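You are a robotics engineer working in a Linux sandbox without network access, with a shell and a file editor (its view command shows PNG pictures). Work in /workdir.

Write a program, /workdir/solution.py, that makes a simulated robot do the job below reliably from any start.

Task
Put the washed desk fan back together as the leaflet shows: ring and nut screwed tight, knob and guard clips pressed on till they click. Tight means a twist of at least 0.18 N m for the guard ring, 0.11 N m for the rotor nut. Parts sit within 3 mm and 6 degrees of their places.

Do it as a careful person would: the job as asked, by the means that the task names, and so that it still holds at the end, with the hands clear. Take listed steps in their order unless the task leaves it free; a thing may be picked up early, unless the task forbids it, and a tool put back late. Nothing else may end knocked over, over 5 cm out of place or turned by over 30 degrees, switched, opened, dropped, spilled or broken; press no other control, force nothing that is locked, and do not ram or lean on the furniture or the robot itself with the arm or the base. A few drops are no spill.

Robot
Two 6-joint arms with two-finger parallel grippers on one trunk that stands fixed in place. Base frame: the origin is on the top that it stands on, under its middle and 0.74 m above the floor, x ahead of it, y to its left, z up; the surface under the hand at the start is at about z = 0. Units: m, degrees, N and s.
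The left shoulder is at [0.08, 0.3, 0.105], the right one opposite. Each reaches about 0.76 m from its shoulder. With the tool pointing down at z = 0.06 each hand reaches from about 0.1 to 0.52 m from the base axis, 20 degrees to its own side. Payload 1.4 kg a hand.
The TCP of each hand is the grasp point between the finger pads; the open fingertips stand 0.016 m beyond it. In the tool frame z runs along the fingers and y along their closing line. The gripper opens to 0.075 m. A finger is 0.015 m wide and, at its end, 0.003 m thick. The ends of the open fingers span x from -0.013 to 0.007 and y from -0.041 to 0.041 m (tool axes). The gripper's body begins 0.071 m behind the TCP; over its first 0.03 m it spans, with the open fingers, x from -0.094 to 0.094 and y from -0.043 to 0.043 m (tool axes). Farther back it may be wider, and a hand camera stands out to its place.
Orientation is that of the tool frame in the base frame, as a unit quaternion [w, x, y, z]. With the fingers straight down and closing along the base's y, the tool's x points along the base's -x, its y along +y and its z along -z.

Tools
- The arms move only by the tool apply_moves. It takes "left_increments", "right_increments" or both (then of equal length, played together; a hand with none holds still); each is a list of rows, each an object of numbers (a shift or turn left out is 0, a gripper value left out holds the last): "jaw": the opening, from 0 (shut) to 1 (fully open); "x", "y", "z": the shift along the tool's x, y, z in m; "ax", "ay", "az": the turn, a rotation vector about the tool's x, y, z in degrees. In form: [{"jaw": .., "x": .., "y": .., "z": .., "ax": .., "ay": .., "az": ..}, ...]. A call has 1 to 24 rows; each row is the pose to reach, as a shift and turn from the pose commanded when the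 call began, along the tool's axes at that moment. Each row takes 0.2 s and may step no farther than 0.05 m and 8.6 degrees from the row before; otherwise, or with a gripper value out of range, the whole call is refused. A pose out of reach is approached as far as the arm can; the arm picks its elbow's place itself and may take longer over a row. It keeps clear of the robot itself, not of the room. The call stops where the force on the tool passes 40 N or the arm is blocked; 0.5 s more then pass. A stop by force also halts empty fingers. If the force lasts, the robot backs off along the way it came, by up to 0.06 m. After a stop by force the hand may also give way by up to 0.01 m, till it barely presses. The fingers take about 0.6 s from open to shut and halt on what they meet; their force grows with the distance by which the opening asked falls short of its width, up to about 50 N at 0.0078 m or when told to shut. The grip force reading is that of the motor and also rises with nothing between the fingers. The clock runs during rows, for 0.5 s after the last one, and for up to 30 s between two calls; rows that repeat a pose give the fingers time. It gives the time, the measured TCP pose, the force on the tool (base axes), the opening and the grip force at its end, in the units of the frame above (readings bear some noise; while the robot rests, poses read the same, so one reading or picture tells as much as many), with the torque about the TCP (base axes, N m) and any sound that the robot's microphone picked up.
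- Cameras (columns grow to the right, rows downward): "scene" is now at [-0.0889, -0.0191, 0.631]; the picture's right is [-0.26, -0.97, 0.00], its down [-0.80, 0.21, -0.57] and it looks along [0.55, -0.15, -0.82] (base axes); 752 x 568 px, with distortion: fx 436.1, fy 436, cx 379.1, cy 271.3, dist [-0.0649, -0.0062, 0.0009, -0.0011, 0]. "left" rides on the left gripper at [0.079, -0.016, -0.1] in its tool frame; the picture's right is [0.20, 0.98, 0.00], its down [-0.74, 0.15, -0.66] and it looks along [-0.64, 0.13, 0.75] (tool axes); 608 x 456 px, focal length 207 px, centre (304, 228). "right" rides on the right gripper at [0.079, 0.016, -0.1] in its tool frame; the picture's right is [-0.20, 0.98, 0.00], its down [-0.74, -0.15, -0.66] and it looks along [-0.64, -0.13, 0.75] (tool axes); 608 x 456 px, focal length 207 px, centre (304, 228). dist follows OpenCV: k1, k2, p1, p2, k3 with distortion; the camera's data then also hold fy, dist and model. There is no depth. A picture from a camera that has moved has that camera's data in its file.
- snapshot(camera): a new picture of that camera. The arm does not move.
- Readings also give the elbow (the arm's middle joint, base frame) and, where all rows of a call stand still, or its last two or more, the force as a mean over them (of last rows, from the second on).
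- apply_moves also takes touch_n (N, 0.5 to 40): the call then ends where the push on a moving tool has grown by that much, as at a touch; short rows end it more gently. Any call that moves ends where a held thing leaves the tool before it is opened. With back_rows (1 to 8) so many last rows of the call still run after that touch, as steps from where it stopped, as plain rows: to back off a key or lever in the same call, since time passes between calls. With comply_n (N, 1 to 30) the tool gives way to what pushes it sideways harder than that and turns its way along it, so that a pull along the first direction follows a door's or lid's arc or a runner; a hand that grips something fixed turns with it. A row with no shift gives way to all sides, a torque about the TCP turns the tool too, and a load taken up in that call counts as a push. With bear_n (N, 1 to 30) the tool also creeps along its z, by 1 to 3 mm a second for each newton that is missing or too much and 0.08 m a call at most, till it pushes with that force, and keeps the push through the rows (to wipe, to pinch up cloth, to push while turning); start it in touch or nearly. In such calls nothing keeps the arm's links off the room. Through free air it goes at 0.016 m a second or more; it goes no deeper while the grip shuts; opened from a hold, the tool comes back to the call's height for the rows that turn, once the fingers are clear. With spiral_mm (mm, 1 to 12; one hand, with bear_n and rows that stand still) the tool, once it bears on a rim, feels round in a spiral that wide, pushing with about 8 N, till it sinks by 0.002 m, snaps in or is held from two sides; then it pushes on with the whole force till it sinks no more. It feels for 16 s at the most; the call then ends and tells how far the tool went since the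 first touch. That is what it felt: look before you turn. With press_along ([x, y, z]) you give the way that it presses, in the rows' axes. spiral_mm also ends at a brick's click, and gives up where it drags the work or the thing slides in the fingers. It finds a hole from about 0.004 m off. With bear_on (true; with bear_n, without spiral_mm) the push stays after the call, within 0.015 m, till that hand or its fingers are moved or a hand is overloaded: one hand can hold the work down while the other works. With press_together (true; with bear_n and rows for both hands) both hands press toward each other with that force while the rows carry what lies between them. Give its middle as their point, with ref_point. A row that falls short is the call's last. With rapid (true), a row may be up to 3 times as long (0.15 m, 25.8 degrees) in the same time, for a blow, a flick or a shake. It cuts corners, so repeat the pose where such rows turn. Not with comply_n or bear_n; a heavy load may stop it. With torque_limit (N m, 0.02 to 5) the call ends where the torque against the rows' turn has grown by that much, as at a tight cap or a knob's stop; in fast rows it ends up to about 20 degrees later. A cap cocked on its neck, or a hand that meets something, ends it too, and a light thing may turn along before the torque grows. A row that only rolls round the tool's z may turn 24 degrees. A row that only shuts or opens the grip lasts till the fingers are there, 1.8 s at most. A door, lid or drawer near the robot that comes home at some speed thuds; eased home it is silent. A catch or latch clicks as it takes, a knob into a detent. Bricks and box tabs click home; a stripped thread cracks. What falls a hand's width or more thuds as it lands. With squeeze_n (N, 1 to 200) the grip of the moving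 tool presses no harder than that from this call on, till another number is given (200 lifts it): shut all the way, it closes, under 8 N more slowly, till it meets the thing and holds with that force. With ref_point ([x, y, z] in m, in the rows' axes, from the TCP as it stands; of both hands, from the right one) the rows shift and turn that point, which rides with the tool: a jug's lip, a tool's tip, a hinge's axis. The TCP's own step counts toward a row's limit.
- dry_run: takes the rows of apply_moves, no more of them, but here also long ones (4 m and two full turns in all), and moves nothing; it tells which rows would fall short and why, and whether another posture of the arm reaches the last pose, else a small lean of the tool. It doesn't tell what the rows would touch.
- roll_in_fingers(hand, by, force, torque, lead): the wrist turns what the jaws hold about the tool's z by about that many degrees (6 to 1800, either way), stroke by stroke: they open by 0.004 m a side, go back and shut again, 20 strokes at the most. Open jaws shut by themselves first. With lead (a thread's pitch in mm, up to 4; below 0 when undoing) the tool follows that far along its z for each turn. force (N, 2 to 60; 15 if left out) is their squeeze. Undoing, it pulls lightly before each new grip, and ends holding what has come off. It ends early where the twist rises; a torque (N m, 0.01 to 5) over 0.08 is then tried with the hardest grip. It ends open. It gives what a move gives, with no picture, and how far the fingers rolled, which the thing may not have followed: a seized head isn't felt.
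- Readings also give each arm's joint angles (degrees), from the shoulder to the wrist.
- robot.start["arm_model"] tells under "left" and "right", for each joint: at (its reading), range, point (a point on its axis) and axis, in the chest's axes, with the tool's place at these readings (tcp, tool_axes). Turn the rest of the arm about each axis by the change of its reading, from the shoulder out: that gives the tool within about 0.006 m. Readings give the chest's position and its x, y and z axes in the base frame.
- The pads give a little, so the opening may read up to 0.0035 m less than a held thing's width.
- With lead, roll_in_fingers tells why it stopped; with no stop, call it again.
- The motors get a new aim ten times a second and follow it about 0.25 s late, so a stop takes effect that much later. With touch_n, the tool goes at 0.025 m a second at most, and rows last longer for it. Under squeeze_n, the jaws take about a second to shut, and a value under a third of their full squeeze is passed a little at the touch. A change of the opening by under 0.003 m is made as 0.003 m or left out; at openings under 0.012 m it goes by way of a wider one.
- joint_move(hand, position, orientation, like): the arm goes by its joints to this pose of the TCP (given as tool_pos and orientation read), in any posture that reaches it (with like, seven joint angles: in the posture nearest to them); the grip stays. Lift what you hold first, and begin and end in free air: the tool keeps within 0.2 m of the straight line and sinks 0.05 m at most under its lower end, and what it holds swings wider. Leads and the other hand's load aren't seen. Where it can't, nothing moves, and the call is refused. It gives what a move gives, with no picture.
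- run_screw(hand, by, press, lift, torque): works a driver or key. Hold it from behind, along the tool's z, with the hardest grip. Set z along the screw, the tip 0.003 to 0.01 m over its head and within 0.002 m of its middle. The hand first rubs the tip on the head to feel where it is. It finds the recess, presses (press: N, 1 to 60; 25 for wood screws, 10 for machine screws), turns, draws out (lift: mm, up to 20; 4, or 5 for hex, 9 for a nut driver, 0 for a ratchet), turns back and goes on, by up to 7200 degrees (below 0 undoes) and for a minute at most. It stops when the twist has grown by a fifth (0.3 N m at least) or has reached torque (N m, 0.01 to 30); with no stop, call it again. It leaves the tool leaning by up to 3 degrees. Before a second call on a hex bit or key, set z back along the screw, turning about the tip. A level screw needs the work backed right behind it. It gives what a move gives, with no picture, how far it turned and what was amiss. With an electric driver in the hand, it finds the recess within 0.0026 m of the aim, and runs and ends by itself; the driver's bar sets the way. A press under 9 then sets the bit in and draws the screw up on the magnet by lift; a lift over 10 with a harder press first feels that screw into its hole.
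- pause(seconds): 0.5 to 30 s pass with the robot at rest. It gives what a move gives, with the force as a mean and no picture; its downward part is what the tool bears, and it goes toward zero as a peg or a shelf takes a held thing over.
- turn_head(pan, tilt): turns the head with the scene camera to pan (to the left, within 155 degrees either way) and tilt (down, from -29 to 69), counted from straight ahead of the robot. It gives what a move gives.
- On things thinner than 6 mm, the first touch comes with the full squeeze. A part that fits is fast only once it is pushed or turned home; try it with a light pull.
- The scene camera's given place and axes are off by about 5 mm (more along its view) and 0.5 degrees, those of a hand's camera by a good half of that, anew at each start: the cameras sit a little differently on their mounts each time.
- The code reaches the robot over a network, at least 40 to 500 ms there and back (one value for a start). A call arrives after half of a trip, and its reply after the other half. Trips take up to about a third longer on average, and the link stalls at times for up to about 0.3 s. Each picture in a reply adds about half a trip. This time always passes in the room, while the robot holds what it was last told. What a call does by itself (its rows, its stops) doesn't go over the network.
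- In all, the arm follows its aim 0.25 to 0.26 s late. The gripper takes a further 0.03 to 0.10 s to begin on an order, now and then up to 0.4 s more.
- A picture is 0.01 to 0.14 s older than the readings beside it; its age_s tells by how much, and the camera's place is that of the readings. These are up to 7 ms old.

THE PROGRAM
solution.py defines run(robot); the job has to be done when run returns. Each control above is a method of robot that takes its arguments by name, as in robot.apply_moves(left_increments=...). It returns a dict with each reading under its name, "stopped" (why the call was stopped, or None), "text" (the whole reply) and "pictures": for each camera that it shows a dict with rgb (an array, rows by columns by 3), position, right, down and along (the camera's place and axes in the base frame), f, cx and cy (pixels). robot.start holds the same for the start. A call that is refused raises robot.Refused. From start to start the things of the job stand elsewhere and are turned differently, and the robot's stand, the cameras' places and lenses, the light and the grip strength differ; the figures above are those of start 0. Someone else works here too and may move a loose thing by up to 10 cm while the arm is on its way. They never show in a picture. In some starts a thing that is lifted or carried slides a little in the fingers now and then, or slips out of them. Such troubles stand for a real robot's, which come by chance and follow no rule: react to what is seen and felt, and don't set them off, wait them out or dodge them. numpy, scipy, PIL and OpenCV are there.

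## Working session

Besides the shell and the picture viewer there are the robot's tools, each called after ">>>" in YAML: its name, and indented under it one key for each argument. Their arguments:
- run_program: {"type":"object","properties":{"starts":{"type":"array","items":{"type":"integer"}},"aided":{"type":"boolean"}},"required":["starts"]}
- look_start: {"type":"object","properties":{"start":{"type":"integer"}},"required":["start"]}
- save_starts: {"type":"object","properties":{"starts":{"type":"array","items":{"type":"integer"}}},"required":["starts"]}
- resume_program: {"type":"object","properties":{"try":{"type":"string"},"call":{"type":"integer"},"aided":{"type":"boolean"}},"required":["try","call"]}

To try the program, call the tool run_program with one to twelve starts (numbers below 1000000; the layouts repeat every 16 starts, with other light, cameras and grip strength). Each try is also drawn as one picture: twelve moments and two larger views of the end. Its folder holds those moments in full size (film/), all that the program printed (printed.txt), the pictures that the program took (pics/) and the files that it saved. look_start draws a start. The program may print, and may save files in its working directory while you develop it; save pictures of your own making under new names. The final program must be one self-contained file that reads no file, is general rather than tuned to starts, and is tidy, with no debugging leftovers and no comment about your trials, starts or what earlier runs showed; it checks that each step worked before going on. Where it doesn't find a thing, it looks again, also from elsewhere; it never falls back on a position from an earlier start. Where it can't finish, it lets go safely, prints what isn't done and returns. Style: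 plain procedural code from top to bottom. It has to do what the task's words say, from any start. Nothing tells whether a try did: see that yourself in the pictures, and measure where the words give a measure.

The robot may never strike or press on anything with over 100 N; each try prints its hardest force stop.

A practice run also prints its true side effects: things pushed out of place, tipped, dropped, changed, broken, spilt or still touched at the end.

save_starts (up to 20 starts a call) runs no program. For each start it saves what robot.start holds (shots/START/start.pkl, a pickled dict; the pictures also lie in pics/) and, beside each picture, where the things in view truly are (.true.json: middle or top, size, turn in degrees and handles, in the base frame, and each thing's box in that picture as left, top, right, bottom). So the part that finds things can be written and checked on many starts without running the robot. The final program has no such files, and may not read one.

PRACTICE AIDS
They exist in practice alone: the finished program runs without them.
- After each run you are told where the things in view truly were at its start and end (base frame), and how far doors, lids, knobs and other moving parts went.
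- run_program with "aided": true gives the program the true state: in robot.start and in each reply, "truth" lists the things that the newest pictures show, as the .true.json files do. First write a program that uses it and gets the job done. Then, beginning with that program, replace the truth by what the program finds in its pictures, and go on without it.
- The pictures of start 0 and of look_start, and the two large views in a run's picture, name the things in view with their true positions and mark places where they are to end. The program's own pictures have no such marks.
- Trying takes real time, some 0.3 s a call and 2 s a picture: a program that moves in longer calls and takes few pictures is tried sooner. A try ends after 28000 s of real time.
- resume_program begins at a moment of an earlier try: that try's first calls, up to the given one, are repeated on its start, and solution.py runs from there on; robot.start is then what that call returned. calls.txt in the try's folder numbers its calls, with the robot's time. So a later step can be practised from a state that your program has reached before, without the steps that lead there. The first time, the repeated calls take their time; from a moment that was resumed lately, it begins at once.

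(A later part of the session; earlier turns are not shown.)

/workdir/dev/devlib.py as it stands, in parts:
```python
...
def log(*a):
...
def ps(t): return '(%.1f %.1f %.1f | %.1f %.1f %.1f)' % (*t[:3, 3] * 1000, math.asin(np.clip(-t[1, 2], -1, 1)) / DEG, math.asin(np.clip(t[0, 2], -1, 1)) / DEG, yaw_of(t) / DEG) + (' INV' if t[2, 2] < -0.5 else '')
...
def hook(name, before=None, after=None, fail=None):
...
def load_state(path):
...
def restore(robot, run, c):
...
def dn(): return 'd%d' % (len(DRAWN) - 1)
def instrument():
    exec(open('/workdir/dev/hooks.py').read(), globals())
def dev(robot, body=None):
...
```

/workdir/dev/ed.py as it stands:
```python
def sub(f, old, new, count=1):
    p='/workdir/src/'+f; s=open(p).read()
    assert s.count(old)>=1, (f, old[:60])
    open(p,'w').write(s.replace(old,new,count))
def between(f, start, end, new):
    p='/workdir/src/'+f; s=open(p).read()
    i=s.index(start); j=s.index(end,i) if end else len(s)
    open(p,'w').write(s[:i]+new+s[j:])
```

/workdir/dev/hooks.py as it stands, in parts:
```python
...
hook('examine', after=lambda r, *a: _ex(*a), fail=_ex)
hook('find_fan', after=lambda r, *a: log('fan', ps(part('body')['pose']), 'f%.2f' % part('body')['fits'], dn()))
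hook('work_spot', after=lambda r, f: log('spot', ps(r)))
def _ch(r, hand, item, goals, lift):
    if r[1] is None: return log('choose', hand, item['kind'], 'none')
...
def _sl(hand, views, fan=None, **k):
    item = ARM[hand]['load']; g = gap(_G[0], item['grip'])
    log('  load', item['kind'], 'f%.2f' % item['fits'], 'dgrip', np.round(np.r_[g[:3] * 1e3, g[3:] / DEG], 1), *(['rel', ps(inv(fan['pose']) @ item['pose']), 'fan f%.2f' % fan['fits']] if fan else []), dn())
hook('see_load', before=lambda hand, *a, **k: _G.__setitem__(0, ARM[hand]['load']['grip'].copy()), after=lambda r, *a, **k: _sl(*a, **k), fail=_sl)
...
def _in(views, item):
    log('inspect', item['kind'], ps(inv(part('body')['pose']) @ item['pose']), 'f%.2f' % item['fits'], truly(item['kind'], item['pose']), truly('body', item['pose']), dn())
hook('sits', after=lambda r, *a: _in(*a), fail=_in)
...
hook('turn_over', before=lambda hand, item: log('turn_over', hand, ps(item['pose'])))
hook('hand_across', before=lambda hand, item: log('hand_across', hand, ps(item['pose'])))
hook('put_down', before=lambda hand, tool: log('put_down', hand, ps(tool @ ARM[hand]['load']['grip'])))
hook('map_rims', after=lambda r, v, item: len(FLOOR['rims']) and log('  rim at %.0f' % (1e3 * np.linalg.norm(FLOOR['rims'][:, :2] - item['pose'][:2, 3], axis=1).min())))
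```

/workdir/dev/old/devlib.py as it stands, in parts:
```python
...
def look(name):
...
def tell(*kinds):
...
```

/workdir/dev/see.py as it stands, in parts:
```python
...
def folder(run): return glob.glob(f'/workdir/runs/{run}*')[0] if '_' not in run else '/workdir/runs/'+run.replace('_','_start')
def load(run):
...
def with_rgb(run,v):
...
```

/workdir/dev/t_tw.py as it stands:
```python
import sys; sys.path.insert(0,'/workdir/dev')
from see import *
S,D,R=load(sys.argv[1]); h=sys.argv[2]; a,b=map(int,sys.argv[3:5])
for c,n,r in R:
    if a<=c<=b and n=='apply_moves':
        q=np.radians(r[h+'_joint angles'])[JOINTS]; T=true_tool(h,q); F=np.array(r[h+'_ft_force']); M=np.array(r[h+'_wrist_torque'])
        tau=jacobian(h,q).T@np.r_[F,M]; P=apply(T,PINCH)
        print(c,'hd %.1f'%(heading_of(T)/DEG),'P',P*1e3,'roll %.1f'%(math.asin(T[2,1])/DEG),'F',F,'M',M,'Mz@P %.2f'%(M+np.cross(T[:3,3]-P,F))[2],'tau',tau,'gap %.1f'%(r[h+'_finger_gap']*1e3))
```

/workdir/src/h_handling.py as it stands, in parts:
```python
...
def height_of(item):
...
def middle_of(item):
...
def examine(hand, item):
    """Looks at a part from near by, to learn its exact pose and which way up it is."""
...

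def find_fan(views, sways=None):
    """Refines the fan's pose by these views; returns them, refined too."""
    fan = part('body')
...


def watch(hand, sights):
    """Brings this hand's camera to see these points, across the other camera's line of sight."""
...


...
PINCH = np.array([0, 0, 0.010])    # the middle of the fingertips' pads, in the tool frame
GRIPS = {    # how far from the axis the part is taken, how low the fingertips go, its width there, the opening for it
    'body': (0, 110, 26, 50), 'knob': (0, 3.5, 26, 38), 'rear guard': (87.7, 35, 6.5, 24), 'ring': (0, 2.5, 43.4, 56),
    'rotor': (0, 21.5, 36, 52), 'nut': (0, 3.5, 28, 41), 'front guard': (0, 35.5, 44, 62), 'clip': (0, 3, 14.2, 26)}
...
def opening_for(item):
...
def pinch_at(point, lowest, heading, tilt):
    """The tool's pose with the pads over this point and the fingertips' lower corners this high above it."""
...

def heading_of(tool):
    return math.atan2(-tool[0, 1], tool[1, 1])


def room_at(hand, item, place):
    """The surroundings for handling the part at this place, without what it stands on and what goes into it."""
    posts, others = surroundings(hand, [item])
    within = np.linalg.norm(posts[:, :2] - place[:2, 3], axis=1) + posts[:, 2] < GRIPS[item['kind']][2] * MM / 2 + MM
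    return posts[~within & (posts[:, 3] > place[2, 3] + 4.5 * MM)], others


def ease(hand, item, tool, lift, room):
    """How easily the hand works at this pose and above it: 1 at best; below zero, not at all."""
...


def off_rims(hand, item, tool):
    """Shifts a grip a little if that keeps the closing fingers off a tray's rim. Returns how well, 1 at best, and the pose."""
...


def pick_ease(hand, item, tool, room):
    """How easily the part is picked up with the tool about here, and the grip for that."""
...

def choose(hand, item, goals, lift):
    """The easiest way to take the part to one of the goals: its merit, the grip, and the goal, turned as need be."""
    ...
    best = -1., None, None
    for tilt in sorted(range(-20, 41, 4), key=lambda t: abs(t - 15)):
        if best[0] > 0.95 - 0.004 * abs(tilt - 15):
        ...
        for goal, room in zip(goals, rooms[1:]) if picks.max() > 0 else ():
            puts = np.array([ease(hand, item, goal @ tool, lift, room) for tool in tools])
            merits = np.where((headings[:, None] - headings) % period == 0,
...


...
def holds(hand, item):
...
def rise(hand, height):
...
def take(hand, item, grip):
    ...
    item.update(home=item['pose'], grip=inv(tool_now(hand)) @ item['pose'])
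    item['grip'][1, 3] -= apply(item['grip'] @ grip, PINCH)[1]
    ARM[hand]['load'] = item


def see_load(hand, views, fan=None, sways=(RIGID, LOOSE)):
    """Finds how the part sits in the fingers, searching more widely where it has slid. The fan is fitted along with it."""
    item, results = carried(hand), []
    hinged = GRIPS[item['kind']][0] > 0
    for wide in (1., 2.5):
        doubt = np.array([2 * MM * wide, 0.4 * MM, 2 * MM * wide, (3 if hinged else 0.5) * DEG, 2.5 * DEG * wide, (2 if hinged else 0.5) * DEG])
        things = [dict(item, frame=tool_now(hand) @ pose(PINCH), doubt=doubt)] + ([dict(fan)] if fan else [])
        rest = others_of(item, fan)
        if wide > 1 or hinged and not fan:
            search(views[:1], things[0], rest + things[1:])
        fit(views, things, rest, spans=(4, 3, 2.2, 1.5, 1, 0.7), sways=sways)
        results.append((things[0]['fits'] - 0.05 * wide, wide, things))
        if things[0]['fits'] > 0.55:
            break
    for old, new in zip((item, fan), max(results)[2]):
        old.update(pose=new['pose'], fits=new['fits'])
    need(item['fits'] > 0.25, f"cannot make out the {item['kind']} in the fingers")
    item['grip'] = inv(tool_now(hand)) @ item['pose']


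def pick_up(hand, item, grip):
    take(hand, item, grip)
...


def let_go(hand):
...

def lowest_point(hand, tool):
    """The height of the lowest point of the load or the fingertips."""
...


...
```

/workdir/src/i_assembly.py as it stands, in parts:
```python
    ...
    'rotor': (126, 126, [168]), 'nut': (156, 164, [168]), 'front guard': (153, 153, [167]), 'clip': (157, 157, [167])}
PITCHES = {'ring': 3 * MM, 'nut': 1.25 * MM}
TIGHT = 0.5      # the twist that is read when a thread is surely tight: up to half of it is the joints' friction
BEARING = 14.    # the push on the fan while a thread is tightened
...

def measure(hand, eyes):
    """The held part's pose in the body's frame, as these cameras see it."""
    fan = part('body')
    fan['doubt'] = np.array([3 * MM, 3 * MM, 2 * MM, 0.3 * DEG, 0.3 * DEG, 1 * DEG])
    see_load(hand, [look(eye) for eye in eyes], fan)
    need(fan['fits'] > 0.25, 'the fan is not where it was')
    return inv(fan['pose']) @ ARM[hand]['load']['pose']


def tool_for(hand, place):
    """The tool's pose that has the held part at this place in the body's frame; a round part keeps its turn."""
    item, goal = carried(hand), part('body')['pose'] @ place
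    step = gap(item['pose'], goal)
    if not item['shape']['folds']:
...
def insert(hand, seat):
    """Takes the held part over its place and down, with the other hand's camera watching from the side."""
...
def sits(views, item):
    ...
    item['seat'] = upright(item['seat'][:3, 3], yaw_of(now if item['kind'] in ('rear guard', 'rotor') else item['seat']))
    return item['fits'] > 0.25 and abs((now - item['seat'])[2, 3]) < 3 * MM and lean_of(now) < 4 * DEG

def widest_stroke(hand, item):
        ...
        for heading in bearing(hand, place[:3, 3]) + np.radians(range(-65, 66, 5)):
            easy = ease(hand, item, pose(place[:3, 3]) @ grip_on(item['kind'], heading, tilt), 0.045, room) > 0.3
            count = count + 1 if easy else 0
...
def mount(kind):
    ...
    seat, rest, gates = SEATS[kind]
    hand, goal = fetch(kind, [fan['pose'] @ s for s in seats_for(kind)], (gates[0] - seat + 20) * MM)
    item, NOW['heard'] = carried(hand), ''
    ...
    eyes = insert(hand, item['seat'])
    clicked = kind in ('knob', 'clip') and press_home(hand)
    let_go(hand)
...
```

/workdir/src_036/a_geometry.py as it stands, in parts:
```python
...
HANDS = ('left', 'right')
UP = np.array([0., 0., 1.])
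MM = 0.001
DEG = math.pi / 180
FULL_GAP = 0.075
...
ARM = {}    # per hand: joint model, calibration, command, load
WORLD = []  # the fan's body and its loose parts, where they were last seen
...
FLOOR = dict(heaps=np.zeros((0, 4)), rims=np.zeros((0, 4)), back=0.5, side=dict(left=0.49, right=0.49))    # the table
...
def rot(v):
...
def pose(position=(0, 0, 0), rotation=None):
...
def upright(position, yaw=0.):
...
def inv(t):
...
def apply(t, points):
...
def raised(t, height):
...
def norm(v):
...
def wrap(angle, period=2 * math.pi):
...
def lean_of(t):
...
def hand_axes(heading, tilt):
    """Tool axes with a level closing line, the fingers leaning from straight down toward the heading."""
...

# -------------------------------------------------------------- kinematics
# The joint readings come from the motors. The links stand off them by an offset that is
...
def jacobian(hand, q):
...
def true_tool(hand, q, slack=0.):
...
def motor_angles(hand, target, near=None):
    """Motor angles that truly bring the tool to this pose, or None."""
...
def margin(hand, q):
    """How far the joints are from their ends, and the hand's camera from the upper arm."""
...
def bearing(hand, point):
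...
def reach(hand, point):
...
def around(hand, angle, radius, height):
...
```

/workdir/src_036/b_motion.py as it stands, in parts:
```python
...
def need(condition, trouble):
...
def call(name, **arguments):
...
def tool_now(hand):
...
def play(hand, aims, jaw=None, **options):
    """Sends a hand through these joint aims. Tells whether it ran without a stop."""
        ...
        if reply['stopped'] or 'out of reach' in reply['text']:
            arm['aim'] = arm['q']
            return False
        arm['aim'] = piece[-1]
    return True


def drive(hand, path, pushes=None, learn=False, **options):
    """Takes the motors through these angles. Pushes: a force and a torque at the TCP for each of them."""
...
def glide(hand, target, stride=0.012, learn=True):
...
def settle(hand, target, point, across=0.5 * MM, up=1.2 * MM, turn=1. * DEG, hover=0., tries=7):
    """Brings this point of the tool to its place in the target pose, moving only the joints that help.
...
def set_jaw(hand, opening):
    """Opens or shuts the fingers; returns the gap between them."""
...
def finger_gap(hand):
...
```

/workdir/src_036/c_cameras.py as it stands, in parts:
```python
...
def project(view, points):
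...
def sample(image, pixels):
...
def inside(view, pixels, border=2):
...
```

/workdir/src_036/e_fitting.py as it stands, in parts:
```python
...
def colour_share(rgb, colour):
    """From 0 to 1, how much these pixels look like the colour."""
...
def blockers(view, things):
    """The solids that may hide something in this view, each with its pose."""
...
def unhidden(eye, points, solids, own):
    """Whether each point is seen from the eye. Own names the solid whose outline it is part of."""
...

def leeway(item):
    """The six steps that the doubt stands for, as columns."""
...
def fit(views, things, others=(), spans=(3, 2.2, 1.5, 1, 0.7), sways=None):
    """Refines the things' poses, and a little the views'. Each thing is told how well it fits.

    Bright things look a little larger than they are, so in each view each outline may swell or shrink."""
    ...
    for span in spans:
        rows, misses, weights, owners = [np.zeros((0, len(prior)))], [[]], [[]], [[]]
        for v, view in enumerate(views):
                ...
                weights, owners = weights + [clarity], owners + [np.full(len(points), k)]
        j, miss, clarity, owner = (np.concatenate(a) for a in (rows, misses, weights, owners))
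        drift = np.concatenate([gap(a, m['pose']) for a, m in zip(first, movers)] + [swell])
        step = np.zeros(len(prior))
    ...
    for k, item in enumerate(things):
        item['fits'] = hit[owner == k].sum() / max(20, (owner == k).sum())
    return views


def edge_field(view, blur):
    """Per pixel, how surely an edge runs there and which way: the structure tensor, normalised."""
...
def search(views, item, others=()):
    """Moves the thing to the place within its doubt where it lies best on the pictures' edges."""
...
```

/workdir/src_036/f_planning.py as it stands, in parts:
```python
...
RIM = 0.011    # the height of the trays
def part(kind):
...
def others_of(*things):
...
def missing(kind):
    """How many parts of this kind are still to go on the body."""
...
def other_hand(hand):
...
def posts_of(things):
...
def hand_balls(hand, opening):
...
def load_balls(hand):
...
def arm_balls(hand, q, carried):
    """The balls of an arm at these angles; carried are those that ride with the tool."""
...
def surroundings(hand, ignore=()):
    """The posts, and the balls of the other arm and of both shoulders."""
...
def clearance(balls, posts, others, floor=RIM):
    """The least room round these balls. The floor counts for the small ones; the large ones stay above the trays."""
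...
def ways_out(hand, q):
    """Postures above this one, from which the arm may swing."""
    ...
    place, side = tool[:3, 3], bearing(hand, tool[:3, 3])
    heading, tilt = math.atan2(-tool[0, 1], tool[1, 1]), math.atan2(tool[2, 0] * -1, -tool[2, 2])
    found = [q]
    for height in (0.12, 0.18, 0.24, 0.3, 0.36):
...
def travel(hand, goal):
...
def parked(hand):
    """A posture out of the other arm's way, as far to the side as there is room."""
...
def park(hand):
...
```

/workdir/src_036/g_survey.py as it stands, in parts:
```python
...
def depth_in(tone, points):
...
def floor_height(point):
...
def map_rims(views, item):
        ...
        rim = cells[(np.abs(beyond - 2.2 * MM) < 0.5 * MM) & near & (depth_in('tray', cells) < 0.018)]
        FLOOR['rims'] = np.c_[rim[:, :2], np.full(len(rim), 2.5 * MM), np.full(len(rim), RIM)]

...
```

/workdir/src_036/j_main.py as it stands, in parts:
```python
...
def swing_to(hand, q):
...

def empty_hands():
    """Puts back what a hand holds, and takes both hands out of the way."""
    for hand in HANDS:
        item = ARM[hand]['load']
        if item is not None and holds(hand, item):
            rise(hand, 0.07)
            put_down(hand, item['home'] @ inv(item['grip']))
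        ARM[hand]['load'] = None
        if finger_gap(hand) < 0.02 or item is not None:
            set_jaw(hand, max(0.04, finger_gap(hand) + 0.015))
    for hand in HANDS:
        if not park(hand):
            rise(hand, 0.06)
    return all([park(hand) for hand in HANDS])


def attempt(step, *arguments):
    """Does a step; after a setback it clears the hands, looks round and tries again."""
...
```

View /workdir/v/a.png

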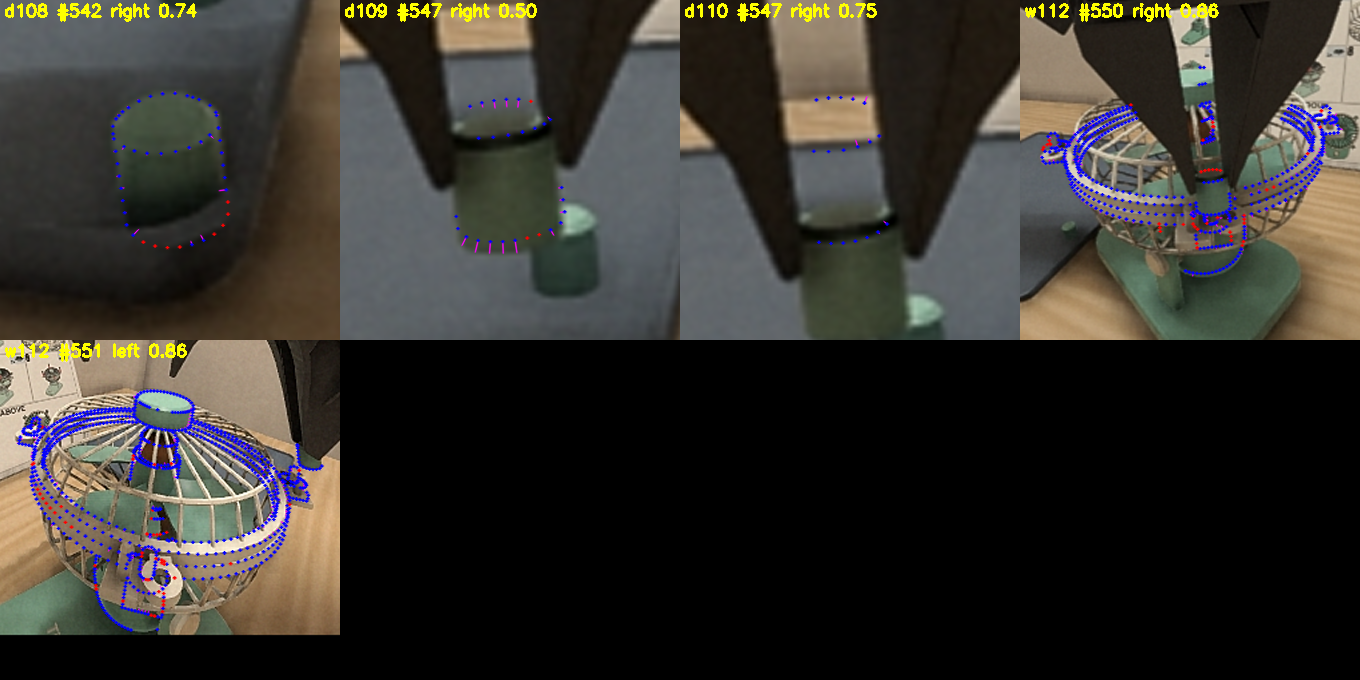

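```bash
cd /workdir; grep -n -E "TROUBLE|choose|CK" runs/036_start149/log.txt | sed -n '17,34p' | cut -c1-150; cat > dev/t_route.py <<'E'
import sys; sys.path.insert(0,'/workdir/dev')
from see import *
import devlib
run,ck,hand=sys.argv[1],int(sys.argv[2]),sys.argv[3]
S,D,R=load(run); load_state(folder(run)+f'/ck_{ck}.pkl'); NOW['reply']=[r for c,n,r in R if c<=ck and 'left_tool_pos' in r][-1]
item=ARM[hand]['load']; tool=item['home']@inv(item['grip']); tool=raised(tool, floor_height((tool @ item['grip'])[:3, 3]) - lowest_point(hand, tool))
goal=motor_angles(hand,raised(tool,0.03)); start=ARM[hand]['q']; room=surroundings(hand)
carried=np.vstack([hand_balls(hand,finger_gap(hand)),load_balls(hand)]); free=lambda q: clearance(arm_balls(hand,q,carried),*room)
print('start',ps(true_tool(hand,start)),free(start),'goal',free(goal),margin(hand,goal))
for q0 in (start,goal):
    for q in ways_out(hand,q0)[1:]: print(ps(true_tool(hand,q)),np.round([1e3*free(x) for x in np.linspace(q0,q,9)]))
    print()
E
python dev/t_route.py 036_144 588 right; python dev/t_tw.py 036_144 right 585 589 | cut -c1-120
```

```text
155:[530 1008] CK ('front guard',) cpu 72
157:[537 1025] choose right front guard merit 0.78 tilt 40 aside -21 18 pinch [-0.   -0.   43.95]
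169:[566 1068] CK ('clip',) cpu 79
172:[573 1086] choose right clip merit 0.68 tilt 41 aside -30 -17 pinch [-0.   -0.   11.45]
193:[612 1145] TROUBLE the clip does not click
199:[644 1206] choose right clip merit 0.68 tilt 39 aside -25 -16 pinch [-0.    0.   11.45]
201:[648 1220] TROUBLE no way down to the clip
206:[669 1258] choose right clip merit 0.68 tilt 41 aside -29 -16 pinch [-0.   -0.   11.45]
227:[708 1317] TROUBLE the clip does not click
231:[710 1323] TROUBLE no way to put the clip down
235:[712 1328] TROUBLE no way to put the clip down
237:[712 1328] CK () cpu 109
241:[714 1332] TROUBLE no way to put the clip down
245:[716 1337] TROUBLE no way to put the clip down
249:[718 1341] TROUBLE no way to put the clip down
253:[720 1346] TROUBLE no way to put the clip down
257:[722 1350] TROUBLE no way to put the clip down
start (142.6 -257.0 207.9 | -14.0 23.6 29.4) INV 0.02608180931053778 goal -0.00651619728937828 0.7390266922643476
(142.6 -257.0 240.0 | -22.2 40.6 30.1) INV [26. 28. 30. 33. 36. 40. 39. 38. 37.]
(142.6 -257.0 300.0 | -24.2 45.0 30.1) INV [26. 32. 40. 43. 43. 42. 41. 41. 40.]
(142.6 -257.0 360.0 | -26.0 49.0 30.1) [26. 37. 45. 44. 44. 44. 44. 43. 43.]
(142.6 -257.0 200.0 | -13.0 25.6 27.5) INV [26. 25. 25. 24. 24. 23. 23. 22. 22.]
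(142.6 -257.0 280.0 | -21.7 45.2 27.5) INV [26. 31. 37. 42. 41. 41. 40. 39. 38.]
(142.6 -257.0 360.0 | -24.1 51.7 27.5) [26. 37. 44. 44. 44. 43. 43. 42. 42.]

(181.9 -30.4 120.0 | -16.8 37.1 25.6) INV [ -7. -10. -12. -13. -13. -12. -10. -13. -18.]
(181.9 -30.4 180.0 | -16.8 37.1 25.6) INV [ -7. -14. -18. -17. -16. -29. -36. -38. -44.]
(181.9 -30.4 240.0 | -28.6 27.9 45.7) INV [ -7. -19. -21. -24. -34. -44. -39. -37. -56.]
(181.9 -30.4 300.0 | -28.6 27.9 45.7) INV [ -7. -24. -27. -43. -44. -40. -41. -53. -67.]
(181.9 -30.4 360.0 | -30.4 29.6 45.7) INV [ -7. -29. -47. -40. -45. -44. -45. -66. -58.]
(150.6 -99.6 200.0 | -15.6 7.0 65.7) INV [ -7. -19. -24. -22. -33. -38. -42. -45. -39.]
(150.6 -99.6 280.0 | -26.4 11.6 65.7) INV [ -7. -22. -19. -33. -37. -46. -52. -63. -37.]
(150.6 -99.6 360.0 | -39.4 16.7 65.7) INV [ -7. -24. -33. -46. -37. -54. -58. -37.  -2.]

585 hd 31.9 P [ 171.71 -238.89  170.13] roll -0.2 F [ 1.3 -0.4  7.5] M [ 0.12 -0.08  0.05] Mz@P 0.06 tau [-0.08 -0.84 -2
586 hd 32.2 P [ 169.31 -238.15  168.59] roll 0.3 F [ 1.7  0.8 12.9] M [ 0.07 -0.02  0.05] Mz@P 0.05 tau [ 0.02 -1.22 -4.
587 hd 32.6 P [ 168.96 -237.79  168.44] roll 0.8 F [-1.   0.9 11.4] M [ 0.16 -0.11 -0.04] Mz@P -0.05 tau [ 0.12 -1.36 -3
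588 hd 32.8 P [ 146.55 -254.75  199.09] roll -0.9 F [-0.3  1.4 -2.4] M [ 0.04 -0.04 -0.02] Mz@P -0.03 tau [ 0.11  0.19  
```

```bash
cd /workdir; cat > /tmp/e3.py <<'E'
import sys; sys.path.insert(0,'/workdir/dev')
from ed import *
# (a) the command after a pose out of reach
sub('b_motion.py','''            arm['aim'] = arm['q']
            return False
''','''            arm['aim'] = arm['q']
            if not reply['stopped']:
                call('joint_move', hand=hand, position=reply[hand + '_tool_pos'], orientation=reply[hand + '_orientation'],
                     like=reply[hand + '_joint angles'])
            return False
''')
# (b) fit
sub('e_fitting.py','''    """Refines the things' poses, and a little the views'. Each thing is told how well it fits.
''','''    """Refines the things' poses, and a little the views'. Each thing is told how well it fits, in all and at its lugs.
''')
sub('e_fitting.py',"rows, misses, weights, owners = [np.zeros((0, len(prior)))], [[]], [[]], [[]]","rows, misses, weights, owners, radii = [np.zeros((0, len(prior)))], [[]], [[]], [[]], [[]]")
sub('e_fitting.py','''        j, miss, clarity, owner = (np.concatenate(a) for a in (rows, misses, weights, owners))
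''','''                radii.append(np.linalg.norm(trace['local'][:, :2], axis=1))
        j, miss, clarity, owner, radius = (np.concatenate(a) for a in (rows, misses, weights, owners, radii))
''')
sub('e_fitting.py','''        item['fits'] = hit[owner == k].sum() / max(20, (owner == k).sum())
''','''        item['fits'] = hit[owner == k].sum() / max(20, (owner == k).sum())
        item['lugs'] = hit[(owner == k) & (radius > 0.094)].sum() / max(20, ((owner == k) & (radius > 0.094)).sum())
        if not item['shape']['folds']:
            item['fits'] *= min(1., 0.2 + right_colour(views, item, [t for t in (*things, *others) if t is not item]))
''')
sub('e_fitting.py','def leeway(item):','''def right_colour(views, item, others):
    """How much of a small part's face has its colour in these views."""
    s = item['shape']['solids'][0]
    points, shares = apply(item['pose'], s['centre'] + 0.7 * (s['points'] - s['centre'])), [[1.]]
    for view in views:
        pixels = project(view, points)
        seen = inside(view, pixels) & unhidden(view['pose'][:3, 3], points, blockers(view, others), np.zeros(len(points)))
        shares.append(colour_share(sample(view['rgb'], pixels[None])[0], s['colour'])[seen])
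    return np.concatenate(shares).mean()


def leeway(item):''')
E
python /tmp/e3.py; cat > dev/t_colr.py <<'E'
import sys; sys.path.insert(0,'/workdir/dev')
from see import *
import collections
for run in sys.argv[1:]:
    S,D,R=load(run); res=collections.defaultdict(list)
    for n,(vs,t,o) in enumerate(D):
        if not t[0]['shape']['folds'] and t[0].get('fits',0)>0.55:
            views=[with_rgb(run,v) for v in vs]
            res[t[0]['kind']].append('%d:%.2f'%(n,right_colour(views,t[0],t[1:]+o)))
    for k,v in res.items():
        x=np.array([float(a.split(':')[1]) for a in v]); print(run,k,len(v),'median %.2f'%np.median(x),[a for a,b in zip(v,x) if b<0.8][:14])
E
python dev/t_colr.py 036_144 036_147 036_149
```

```text
036_144 knob 7 median 1.00 []
036_144 ring 13 median 0.87 ['49:0.54', '53:0.70', '54:0.59', '55:0.59', '56:0.57']
036_144 nut 11 median 0.97 ['84:0.79']
036_144 clip 13 median 0.95 ['110:0.06', '112:0.76', '113:0.71', '116:0.65', '117:0.64', '118:0.70']
036_147 knob 10 median 1.00 []
036_147 ring 11 median 0.64 ['35:0.65', '36:0.64', '45:0.70', '46:0.60', '47:0.79', '48:0.78', '49:0.73', '50:0.47', '51:0.50', '53:0.63', '56:0.52']
036_147 nut 11 median 0.69 ['65:0.74', '66:0.68', '67:0.73', '68:0.72', '75:0.69', '76:0.44', '77:0.61', '78:0.62', '79:0.61', '84:0.69']
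036_147 clip 31 median 1.00 []
036_149 knob 9 median 1.00 []
036_149 ring 11 median 0.85 ['50:0.67', '51:0.78', '53:0.71']
036_149 nut 14 median 0.92 ['88:0.74']
036_149 clip 34 median 1.00 ['121:0.69']
```

```bash
cd /workdir; grep -n -E "turn_over|examine .* clip|rim at|TROUBLE|CK" runs/036_start147/log.txt | tail -22 | cut -c1-170
```

```text
158:[549 1095] CK ('clip',) cpu 70
159:[556 1114]   rim at 20
160:[556 1114] examine left clip (204.4 266.7 10.1 | -2.0 -87.6 175.8) f0.88 T(202 264 -3 | tilt 87 yaw 85) d102
161:[556 1114] turn_over left (204.4 266.7 10.1 | -2.0 -87.6 175.8)
162:[556 1114] TROUBLE cannot turn the clip over
164:[579 1163]   rim at 20
165:[579 1163] examine left clip (203.7 266.2 10.4 | -5.8 -81.4 172.5) f0.79 T(202 264 -3 | tilt 87 yaw 85) d112
166:[579 1163] turn_over left (203.7 266.2 10.4 | -5.8 -81.4 172.5)
167:[579 1163] TROUBLE cannot turn the clip over
169:[602 1211]   rim at 18
170:[602 1211] examine left clip (204.3 266.8 10.0 | -1.8 -88.0 176.1) f0.88 T(202 264 -3 | tilt 87 yaw 85) d122
171:[602 1211] turn_over left (204.3 266.8 10.0 | -1.8 -88.0 176.1)
172:[602 1211] TROUBLE cannot turn the clip over
174:[625 1259]   rim at 19
175:[625 1259] examine left clip (204.3 266.5 9.7 | -2.4 -87.5 176.0) f0.87 T(202 264 -3 | tilt 87 yaw 85) d132
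176:[625 1259] turn_over left (204.3 266.5 9.7 | -2.4 -87.5 176.0)
177:[625 1259] TROUBLE cannot turn the clip over
179:[648 1308]   rim at 20
180:[648 1308] examine left clip (204.0 267.0 10.2 | -1.0 -88.2 -179.2) f0.85 T(202 264 -3 | tilt 87 yaw 85) d142
181:[648 1308] turn_over left (204.0 267.0 10.2 | -1.0 -88.2 -179.2)
182:[648 1308] TROUBLE cannot turn the clip over
184:[648 1308] CK () cpu 91
```

```bash
cd /workdir; sed -i 's/min(1., 0.2 + right_colour(/min(1., 0.15 + 1.6 * right_colour(/' src/e_fitting.py; cat > dev/t_tip.py <<'E'
import sys; sys.path.insert(0,'/workdir/dev')
from see import *
run,ck='036_147',648
S,D,R=load(run); load_state(folder(run)+f'/ck_{ck}.pkl'); NOW['reply']=[r for c,n,r in R if c<=ck and 'left_tool_pos' in r][-1]
item=min([t for t in WORLD if t['kind']=='clip'],key=lambda t:t['pose'][0,3]); hand='left'
floor=middle_of(item)*[1,1,0]+UP*0.003; room=surroundings(hand,[item]); print(floor,bearing(hand,floor)/DEG,reach(hand,floor))
for hd in (-30,-15,0,15,30):
    row=[]
    for t in range(-28,45,8):
        tool=pinch_at(floor,2*MM,hd*DEG,t*DEG); q=motor_angles(hand,tool); h=motor_angles(hand,raised(tool,0.04))
        row.append('%4.0f/%3.0f/%3.0f/%4.1f'%(margin(hand,q)/DEG,margin(hand,h)/DEG,1e3*clearance(arm_balls(hand,q,hand_balls(hand,0.026)),*room,floor=-1.) if q is not None else 0,off_rims(hand,item,tool)[0]))
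    print(hd,' '.join(row))
print('free field: reach, aside -> feasible tilts')
FLOOR['rims']=np.zeros((0,4)); WORLD[:]=[]; room=surroundings(hand)
for r in (0.14,0.17,0.2,0.24,0.28,0.32,0.38,0.45,0.52):
    row=[]
    for aside in (0,30,60,90,120,150,180):
        p=around(hand,-0.1,r,0.003); ok=[]
        for t in range(-40,57,2):
            tool=pinch_at(p,2*MM,-0.1+aside*DEG,t*DEG); q=motor_angles(hand,tool); h=motor_angles(hand,raised(tool,0.03))
            if min(margin(hand,q),margin(hand,h))>2.5*DEG and clearance(arm_balls(hand,q,hand_balls(hand,0.026)),*room,floor=-1.)>0.003: ok.append(t)
        row.append('%4d..%3d'%(ok[0],ok[-1]) if ok else '    -    ')
    print(r,' '.join(row))
E
python dev/t_tip.py
```

```text
[0.2  0.27 0.  ] -13.532957923559904 0.14059498363751322
-30   15/ 12/  6/ 0.8    8/ 13/ 12/ 0.9   -4/  5/  3/ 1.0  -16/ -2/-16/ 1.0  -27/-11/-34/ 1.0  -36/-22/-48/ 1.0  -37/-33/-54/ 1.0  -29/-42/-47/ 1.0  -18/-42/-41/ 1.0   -6/-33/-46/ 1.0
-15   19/ 12/  6/ 0.9   11/ 16/ 12/ 1.0   -1/  8/  6/ 1.0  -13/  1/-14/ 1.0  -24/ -9/-32/ 1.0  -32/-20/-48/ 1.0  -34/-31/-56/ 1.0  -28/-40/-50/ 1.0  -18/-40/-48/ 1.0   -6/-32/-57/ 1.0
0   22/ 12/  6/ 0.9   18/ 16/ 12/ 1.0    7/ 16/ 15/ 1.0   -3/ 10/ -2/ 1.0  -11/  1/-16/ 1.0  -16/ -8/-27/ 1.0  -16/-15/-30/ 1.0  -13/-19/-35/ 1.0   -6/-20/-34/ 1.0    2/-17/-27/ 1.0
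15   23/ 13/  6/ 0.9   25/ 17/ 12/ 1.0   17/ 21/ 16/ 1.0   10/ 21/ 15/ 1.0    5/ 14/  6/ 1.0    3/  9/ -1/ 1.0    3/  5/ -9/ 1.0    6/  2/-12/ 1.0   11/  2/ -9/ 1.0   13/  4/ -8/ 1.0
30   24/ 15/  6/ 0.8   28/ 18/ 12/ 0.9   28/ 21/ 16/ 1.0   24/ 24/ 20/ 1.0   22/ 26/ 21/ 1.0   22/ 26/ 17/ 1.0   23/ 24/ 14/ 1.0   20/ 23/  8/ 1.0   18/ 24/  1/ 1.0   17/ 21/ -4/ 1.0
free field: reach, aside -> feasible tilts
0.14  -32..-16  -32..  8  -32.. 44  -32.. 30  -32..  8     -         -    
0.17  -32.. -2  -32.. 44  -32.. 44  -32.. 34  -32..  8     -         -    
0.2  -32.. 16  -32.. 44  -32.. 44  -32.. 36  -32..  6     -         -    
0.24  -32.. 44  -32.. 44  -32.. 44  -32.. 40  -32..  6     -         -    
0.28  -26.. 44  -30.. 44  -32.. 44  -32.. 44  -32..  4     -         -    
0.32  -20.. 44  -22.. 44  -32.. 44  -32.. 44  -32..  2     -         -    
0.38  -10.. 44  -14.. 44  -24.. 44  -32.. 44  -32..  0     -         -    
0.45    8.. 44    8.. 44    2.. 44  -32.. 44  -32.. -2     -         -    
0.52     -         -         -         -         -         -         -    
```

```bash
cd /workdir; cat > /tmp/e4.py <<'E'
import sys; sys.path.insert(0,'/workdir/dev')
from ed import *
F='h_handling.py'
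between(F,'def find_fan(views','def watch(','''def seen_well(fan):
    """The guards look much the same when turned by a wire's spacing; their lugs tell."""
    return fan['fits'] > 0.25 and (fan['lugs'] > 0.5 or missing('rear guard'))


def find_fan(views, sways=None):
    """Refines the fan's pose by these views; returns them, refined too."""
    fan, guesses = part('body'), []
    for k, turn in enumerate((0, 0, -10, 10, -20, 20, -30)):
        doubt = np.array([6 * MM if k else 3 * MM] * 2 + [2 * MM, 0.3 * DEG, 0.3 * DEG, 3 * DEG])
        guess = dict(fan, pose=fan['pose'] @ upright((0, 0, 0), turn * DEG), doubt=doubt)
        refined = fit(views, [search(views, guess, others_of(fan))], others_of(fan), sways=sways)
        guesses.append((guess['fits'] + guess['lugs'], k, guess, refined))
        if seen_well(guess) and guess['lugs'] > 0.7:
            break
    _, _, best, refined = max(guesses)
    fan.update(best if seen_well(best) else dict(fits=0.))
    need(fan['fits'], 'the fan is not where it was')
    return refined


''')
between(F,'def ease(hand','def off_rims(','''def ease(hand, item, tool, lift, room, force=0.):
    """How easily the hand works at this pose and above it, pushing down with the force: 1 at best; below zero, not at all."""
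    aside = abs(wrap(heading_of(tool) - bearing(hand, tool[:3, 3])))
    low = motor_angles(hand, tool) if aside < 105 * DEG else None
    high = motor_angles(hand, raised(tool, lift), low) if margin(hand, low) > 2 * DEG else None
    if margin(hand, high) < 2 * DEG or force and margin(hand, low - force * jacobian(hand, low)[2] / STIFF) < 1.5 * DEG:
        return -1.
    free = min(clearance(arm_balls(hand, q, hand_balls(hand, opening_for(item))), *room, floor=-1.) for q in (low, high))
    return min(free / 0.012, margin(hand, low) / (10 * DEG), margin(hand, high) / (6 * DEG), 1.) * (1 - 0.07 * aside)


''')
sub(F,'def choose(hand, item, goals, lift):','def choose(hand, item, goals, lift, force=0.):')
sub(F,'ease(hand, item, goal @ tool, lift, room) for','ease(hand, item, goal @ tool, lift, room, force) for')
sub(F,'range(-20, 41, 4)','range(-24, 45, 4)')
sub(F,'''    item['grip'][1, 3] -= apply(item['grip'] @ grip, PINCH)[1]
''','''    if not GRIPS[kind][0]:
        axis = item['grip'][:3, 2]
        item['grip'][:3, :3] = rot(np.cross(axis, axis * [1, 0, 1])) @ item['grip'][:3, :3]
    item['grip'][1, 3] -= apply(item['grip'] @ grip, PINCH)[1] if GRIPS[kind][0] else apply(item['grip'], UP * height_of(item) / 2)[1]
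''')
between(F,'def see_load(','def pick_up(','''def see_load(hand, views, fan=None, sways=(RIGID, LOOSE)):
    """Finds how the part sits in the fingers, searching more widely where it has slid. The fan is fitted along with it."""
    item, results = carried(hand), []
    hinged = GRIPS[item['kind']][0] > 0
    for k, wide in enumerate((1., 1., 2.5)):
        doubt = np.array([2 * MM * wide, 0.4 * MM, 2 * MM * wide, (3 if hinged else 0.5) * DEG, 2.5 * DEG * wide, (2 if hinged else 0.5) * DEG])
        things = [dict(item, frame=tool_now(hand) @ pose(PINCH), doubt=doubt)] + ([dict(fan)] if fan else [])
        rest = others_of(item, fan)
        if k:
            search(views[:1], things[0], rest + things[1:])
        fit(views, things, rest, spans=(4, 3, 2.2, 1.5, 1, 0.7), sways=sways)
        results.append((things[0]['fits'] - 0.05 * k, k, things))
        if things[0]['fits'] > 0.65 - 0.08 * k:
            break
    for old, new in zip((item, fan), max(results)[2]):
        old.update(pose=new['pose'], fits=new['fits'], lugs=new['lugs'])
    need(item['fits'] > 0.25, f"cannot make out the {item['kind']} in the fingers")
    item['grip'] = inv(tool_now(hand)) @ item['pose']


''')
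between(F,'def lowest_point(',None,'''def underside(item, place):
    return min(apply(place, s['points'])[:, 2].min() for s in item['shape']['solids'])


def grounded(item, grip, tool):
    """The tool's pose straight above or below this one at which the part, or else the fingertips, meet the table."""
    lowest = min(underside(item, tool @ grip), apply(tool, [(-0.007, 0, 0.016), (0.007, 0, 0.016)])[:, 2].min())
    return raised(tool, floor_height((tool @ grip)[:3, 3]) - lowest)


def put_down(hand, tools):
    """Sets the load on the table, with the tool straight above or below the first of these poses that it can reach."""
    item = ARM[hand]['load']
    for tool in tools:
        tool = grounded(carried(hand), item['grip'], tool)
        if travel(hand, motor_angles(hand, raised(tool, 0.03))) and glide(hand, raised(tool, 0.006)):
            settle(hand, raised(tool, 0.004), PINCH, 2 * MM, 1 * MM, 2 * DEG, tries=3)
            dip(hand, PINCH, 0.004)
            return let_go(hand)
    need(False, f"no way to put the {item['kind']} down")


def free_places(item):
    """Points on wood or tray where there is room for the part and the fingers, the roomiest first."""
    points, radius = GRID[::7, ::7].reshape(-1, 3), np.linalg.norm(item['shape']['edges'][:, 0, :2], axis=1).max()
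    posts = np.vstack([posts_of(others_of(item)), FLOOR['heaps']])
    room = (np.linalg.norm(points[:, None, :2] - posts[:, :2], axis=2) - posts[:, 2]).min(1) - radius
    flat = np.maximum(depth_in('wood', points), depth_in('tray', points)) - radius
    inner = (points[:, 0] > 0.15) & (points[:, 0] < FLOOR['back'] - 0.06) & (np.abs(points[:, 1]) < min(FLOOR['side'].values()) - 0.14)
    merit = np.minimum(room - 0.03, 2 * flat - 0.04) * inner
    return [p + UP * floor_height(p) for p in points[np.argsort(-merit)[:(merit > 0).sum()]]]


def spare_spots(hand, item, grip, tilt):
    """Poses of the tool, at this tilt, in which a part so held can be set down and taken up again."""
    room, found = surroundings(hand, [item]), []
    for place in [p for p in free_places(item) if 0.2 < reach(hand, p) < 0.38][:40]:
        for aside in (0.7, -0.7, 0):
            axes = hand_axes(bearing(hand, place) + aside, tilt)
            tool = grounded(item, grip, pose(place - axes @ grip[:3, 3], axes))
            if len(found) < 6 and ease(hand, item, tool, 0.03, room) > 0.25:
                found.append(tool)
    return found


def turn_over(hand, item):
    """Tips a small part that lies on its side or head toward upright. Where it lies awkwardly, it is first laid elsewhere."""
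    axis, middle = item['pose'][:3, 2], middle_of(item)
    floor = np.append(middle[:2], underside(item, item['pose']))
    along = math.atan2(axis[1], axis[0])
    tips = [(-26, 42), (-20, 42), (-26, 36)]
    if axis[2] > -0.7:
        headings = [along + side + off for off in (0, 0.25, -0.25) for side in (0, math.pi)]
        moves = [(h, *tip[::-1 if k % 2 else 1]) for k, h in enumerate(headings) for tip in tips]
    else:
        headings = bearing(hand, floor) + np.array([0.7, -0.7, 0, 1.4, -1.4])
        moves = [(h, *tip[::way]) for tip in tips for h in headings for way in (-1, 1)]
    room = surroundings(hand, [item])
    for heading, first, second in moves + [(h, tilt, tilt) for h in headings for tilt in (10, 25, -5, -20, 38)]:
        tool = pinch_at(floor, max(2 * MM, middle[2] - floor[2] - 8 * MM), heading, first * DEG)
        merit, grip = pick_ease(hand, item, tool, room)
        spots = spare_spots(hand, item, inv(grip), second * DEG) if merit > 0.25 else []
        if spots:
            pick_up(hand, item, grip)
            put_down(hand, spots)
            return
    need(False, f"cannot turn the {item['kind']} over")


def hand_across(hand, item, plan, least):
    """Moves a part to where the plan for it has more than this merit for one of the hands, if there is such a place."""
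    places = sorted(free_places(item), key=lambda p: max(reach(h, p) for h in HANDS))
    places = places[:40:5] + [p for p in places if 0.22 < reach(hand, p) < 0.3][:12:4]
    for place in places:
        moved = dict(item, pose=upright(place))
        merit, grip, moved['pose'] = choose(hand, item, [moved['pose']], 0.03)
        if merit > 0.15:
            home, item['pose'] = item['pose'], moved['pose']
            better = any(plan(h)[0] > least for h in HANDS)
            item['pose'] = home
            if better:
                pick_up(hand, item, grip)
                put_down(hand, [moved['pose'] @ inv(item['grip'])])
                return True
    return False


def fetch(kind, goals, lift, force):
    """Picks up a part of this kind so that it can go to one of the goals. Returns the hand and that goal."""
    loose = [t for t in WORLD if t['kind'] == kind]
    need(loose, f'no {kind} is found')
    item = min(loose, key=lambda t: min(reach(h, t['pose'][:3, 3]) for h in HANDS) - 0.5 * t['merit'])
    plan = lambda hand: (*choose(hand, item, goals, lift, force), hand)
    for _ in range(7):
        near = min(HANDS, key=lambda h: reach(h, item['pose'][:3, 3]))
        need(park(other_hand(near)), 'the other arm is in the way')
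        examine(near, item)
        if lean_of(item['pose']) > 0.5:
            turn_over(near, item)
            continue
        merit, grip, goal, hand = best = plan(near)
        if merit < 0.3 and park(near):
            merit, grip, goal, hand = max(best, plan(other_hand(near)), key=lambda p: p[0])
        if merit >= 0.3 or not hand_across(near, item, plan, max(0.05, merit + 0.2)):
            need(merit > 0.03, f'cannot get a good grip on the {kind}')
            pick_up(hand, item, grip)
            return hand, goal
    need(False, f'cannot get the {kind} to stand where it can be taken')
''')
F='i_assembly.py'
between(F,'def measure(hand','def tool_for(','''def measure(hand, eyes):
    """The held part's pose in the body's frame, as these cameras see it."""
    fan, views = part('body'), [look(eye) for eye in eyes]
    for _ in range(2):
        fan['doubt'] = np.array([3 * MM, 3 * MM, 2 * MM, 0.3 * DEG, 0.3 * DEG, 1 * DEG])
        see_load(hand, views, fan)
        if seen_well(fan):
            break
        find_fan(views, [RIGID, LOOSE])
    return inv(fan['pose']) @ ARM[hand]['load']['pose']


''')
sub(F,"(gates[0] - seat + 20) * MM)","(gates[0] - seat + 20) * MM, 24 if kind in SNAPS else 8)")
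sub(F,"clicked = kind in ('knob', 'clip') and","clicked = kind in SNAPS and")
sub(F,"PITCHES = {","SNAPS = ('knob', 'clip')\nPITCHES = {")
sub(F,"0.045, room) > 0.3","0.045, room, BEARING) > 0.3")
sub(F,"    return item['fits'] > 0.25 and abs((now - item['seat'])[2, 3]) < 3 * MM and lean_of(now) < 4 * DEG",
"""    return (item['fits'] > 0.25 and (item['lugs'] > 0.4 or 'guard' not in item['kind'])
            and abs((now - item['seat'])[2, 3]) < 3 * MM and lean_of(now) < 4 * DEG)""")
F='j_main.py'
between(F,'def empty_hands():','def attempt(','''def empty_hands():
    """Puts down what a hand holds, and takes both hands out of the way."""
    for hand in HANDS:
        item = ARM[hand]['load']
        if item is not None and holds(hand, item):
            rise(hand, 0.07)
            home = item['home'] @ inv(item['grip'])
            put_down(hand, [home] + spare_spots(hand, item, item['grip'], tilt_of(home)))
        ARM[hand]['load'] = None
        drive(hand, [ARM[hand]['q']] * 2)
        set_jaw(hand, min(FULL_GAP, finger_gap(hand) + 0.014))
        if norm(parked(hand) - ARM[hand]['q']) > 4 * DEG:
            rise(hand, 0.05)
    return all([park(hand) for hand in HANDS] if park('right') else [park(hand) for hand in HANDS])


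''')
sub(F,"    return all([park(hand) for hand in HANDS] if park('right') else [park(hand) for hand in HANDS])","    return all([park(hand) for hand in 2 * HANDS][2:])")
sub('h_handling.py','''def heading_of(tool):
    return math.atan2(-tool[0, 1], tool[1, 1])


''','')
sub('a_geometry.py','''# -------------------------------------------------------------- kinematics''','''def heading_of(tool):
    return math.atan2(-tool[0, 1], tool[1, 1])


def tilt_of(tool):
    return math.atan2(-tool[2, 0], -tool[2, 2])


# -------------------------------------------------------------- kinematics''')
sub('f_planning.py',"    heading, tilt = math.atan2(-tool[0, 1], tool[1, 1]), math.atan2(tool[2, 0] * -1, -tool[2, 2])\n","    heading, tilt = heading_of(tool), tilt_of(tool)\n")
sub('g_survey.py',"        FLOOR['rims'] = np.c_[rim[:, :2], np.full(len(rim), 2.5 * MM), np.full(len(rim), RIM)]","""        level = np.clip(underside(item, item['pose']) - floor_height(item['pose'][:3, 3]), 0, 3 * MM)
        FLOOR['rims'] = np.c_[rim[:, :2], np.full(len(rim), 2.5 * MM), np.full(len(rim), RIM + level)]""")
s=open('/workdir/dev/hooks.py').read()
s=s.replace("def _ch(r, hand, item, goals, lift):","def _ch(r, hand, item, goals, lift, force=0):")
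s=s.replace("hook('hand_across', before=lambda hand, item:","hook('hand_across', before=lambda hand, item, *a:")
s=s.replace("hook('put_down', before=lambda hand, tool: log('put_down', hand, ps(tool @ ARM[hand]['load']['grip'])))","hook('put_down', before=lambda hand, tools: log('put_down', hand, len(tools), ps(tools[0] @ ARM[hand]['load']['grip'])))")
s=s.replace("'f%.2f' % part('body')['fits'], dn()))","'f%.2f l%.2f' % (part('body')['fits'], part('body')['lugs']), dn()))")
s=s.replace("'fan f%.2f' % fan['fits']]","'fan f%.2f l%.2f' % (fan['fits'], fan['lugs'])]")
s=s.replace("ps(inv(part('body')['pose']) @ item['pose']), 'f%.2f' % item['fits'],","ps(inv(part('body')['pose']) @ item['pose']), 'f%.2f l%.2f' % (item['fits'], item.get('lugs', 0)),")
open('/workdir/dev/hooks.py','w').write(s)
E
python /tmp/e4.py; python dev/lint.py | grep -v "unused local"; python -c "
import sys; sys.path.insert(0,'dev')
from devlib import *
print(tilt_of(pose((0,0,0),hand_axes(0.7,0.3))), heading_of(pose((0,0,0),hand_axes(0.7,0.3))))"
cat > dev/t_lug.py <<'E'
import sys; sys.path.insert(0,'/workdir/dev')
from see import *
import collections
for run in sys.argv[1:]:
    S,D,R=load(run); res=collections.defaultdict(list)
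    for n,(vs,t,o) in enumerate(D):
        if len(t)==2 and len(t[1]['shape']['solids'])>15 or len(t)==1 and 'guard' in t[0]['kind'] and t[0]['pose'][2,3]>0.1 and len(vs)==2:
            views=[with_rgb(run,v) for v in vs]; T=[dict(x,doubt=np.array([.5*MM]*3+[.1*DEG]*3)) for x in t]
            fit(views,T,o,spans=(0.7,),sways=[RIGID]*2)
            res[t[0]['kind']+str(len(t))].append('%.2f'%T[-1]['lugs'])
    for k,v in res.items(): print(run,k,' '.join(v[:16]))
E
python dev/t_lug.py 036_144 036_147 036_149 035_131
```

```text
unused {'blade'}
twice set()
2134 lines; longest 144
0.3 0.7
036_144 rear guard1 0.73
036_144 ring2 0.89 0.76 0.72 0.69 0.65 0.65 0.62
036_144 rotor2 0.28 0.30 0.32
036_144 nut2 0.28 0.34 0.32
036_144 front guard2 0.38 0.43 0.36
036_144 front guard1 0.55
036_144 clip2 0.41 0.44 0.55 0.40 0.42 0.41 0.46 0.38
036_147 rear guard1 0.90
036_147 ring2 0.73 0.73 0.76 0.78 0.76
036_147 rotor2 0.41 0.40 0.38
036_147 nut2 0.36 0.40 0.39
036_147 front guard2 0.76 0.79 0.75
036_147 front guard1 0.91
036_149 ring2 0.80 0.90 0.90 0.86 0.85
036_149 rotor2 0.16 0.16 0.19 0.25
036_149 nut2 0.24 0.25 0.27 0.23
036_149 front guard2 0.28 0.29 0.45
036_149 front guard1 0.72
036_149 clip2 0.40 0.47 0.52 0.39 0.39 0.39 0.41 0.37 0.40
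035_131 rear guard1 0.71
035_131 ring2 0.80 0.79 0.74 0.68 0.77
035_131 rotor2 0.91 0.97 0.90 0.89
035_131 nut2 0.93 0.87 0.91 0.88
035_131 front guard2 0.80 0.80 0.79
035_131 front guard1 0.87
035_131 clip2 0.70 0.73 0.70
```

```bash
cd /workdir; cat >> dev/devlib.py <<'E'
def rest_of(robot, run, c, first):
    restore(robot, run, c)
    for t in WORLD: t.setdefault('lugs', 1.)
    steps = list(STEPS)[first:]
    while steps and attempt(*steps[0]): steps.pop(0)
    attempt(empty_hands); print('left', len(steps))
E
cat > solution.py <<'E'
import sys; sys.path.insert(0, '/workdir/dev')
import devlib
from devlib import *
def body(robot):
    restore(robot, '036_start147', 549)
    h = 'left'; devlib.park(h); q0 = ARM[h]['q'].copy()
    log('before', (ARM[h]['aim'] - ARM[h]['q']) / DEG)
    q = q0.copy(); q[3] = 97 * DEG
    log(devlib.play(h, [q]), NOW['reply']['text'][:200], ARM[h]['q'] / DEG)
    devlib.swing_to(h, q0); log('after', (q0 - ARM[h]['q']) / DEG, (ARM[h]['aim'] - ARM[h]['q']) / DEG)
    steps = list(STEPS)[9:]
    for t in WORLD: t.setdefault('lugs', 1.)
    steps = [(devlib.mount, 'clip')] * 4
    while steps and devlib.attempt(*steps[0]): steps.pop(0)
    devlib.attempt(devlib.empty_hands); print('left', len(steps))
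def run(robot): devlib.dev(robot, body)
E
```

```text
(no output)
```

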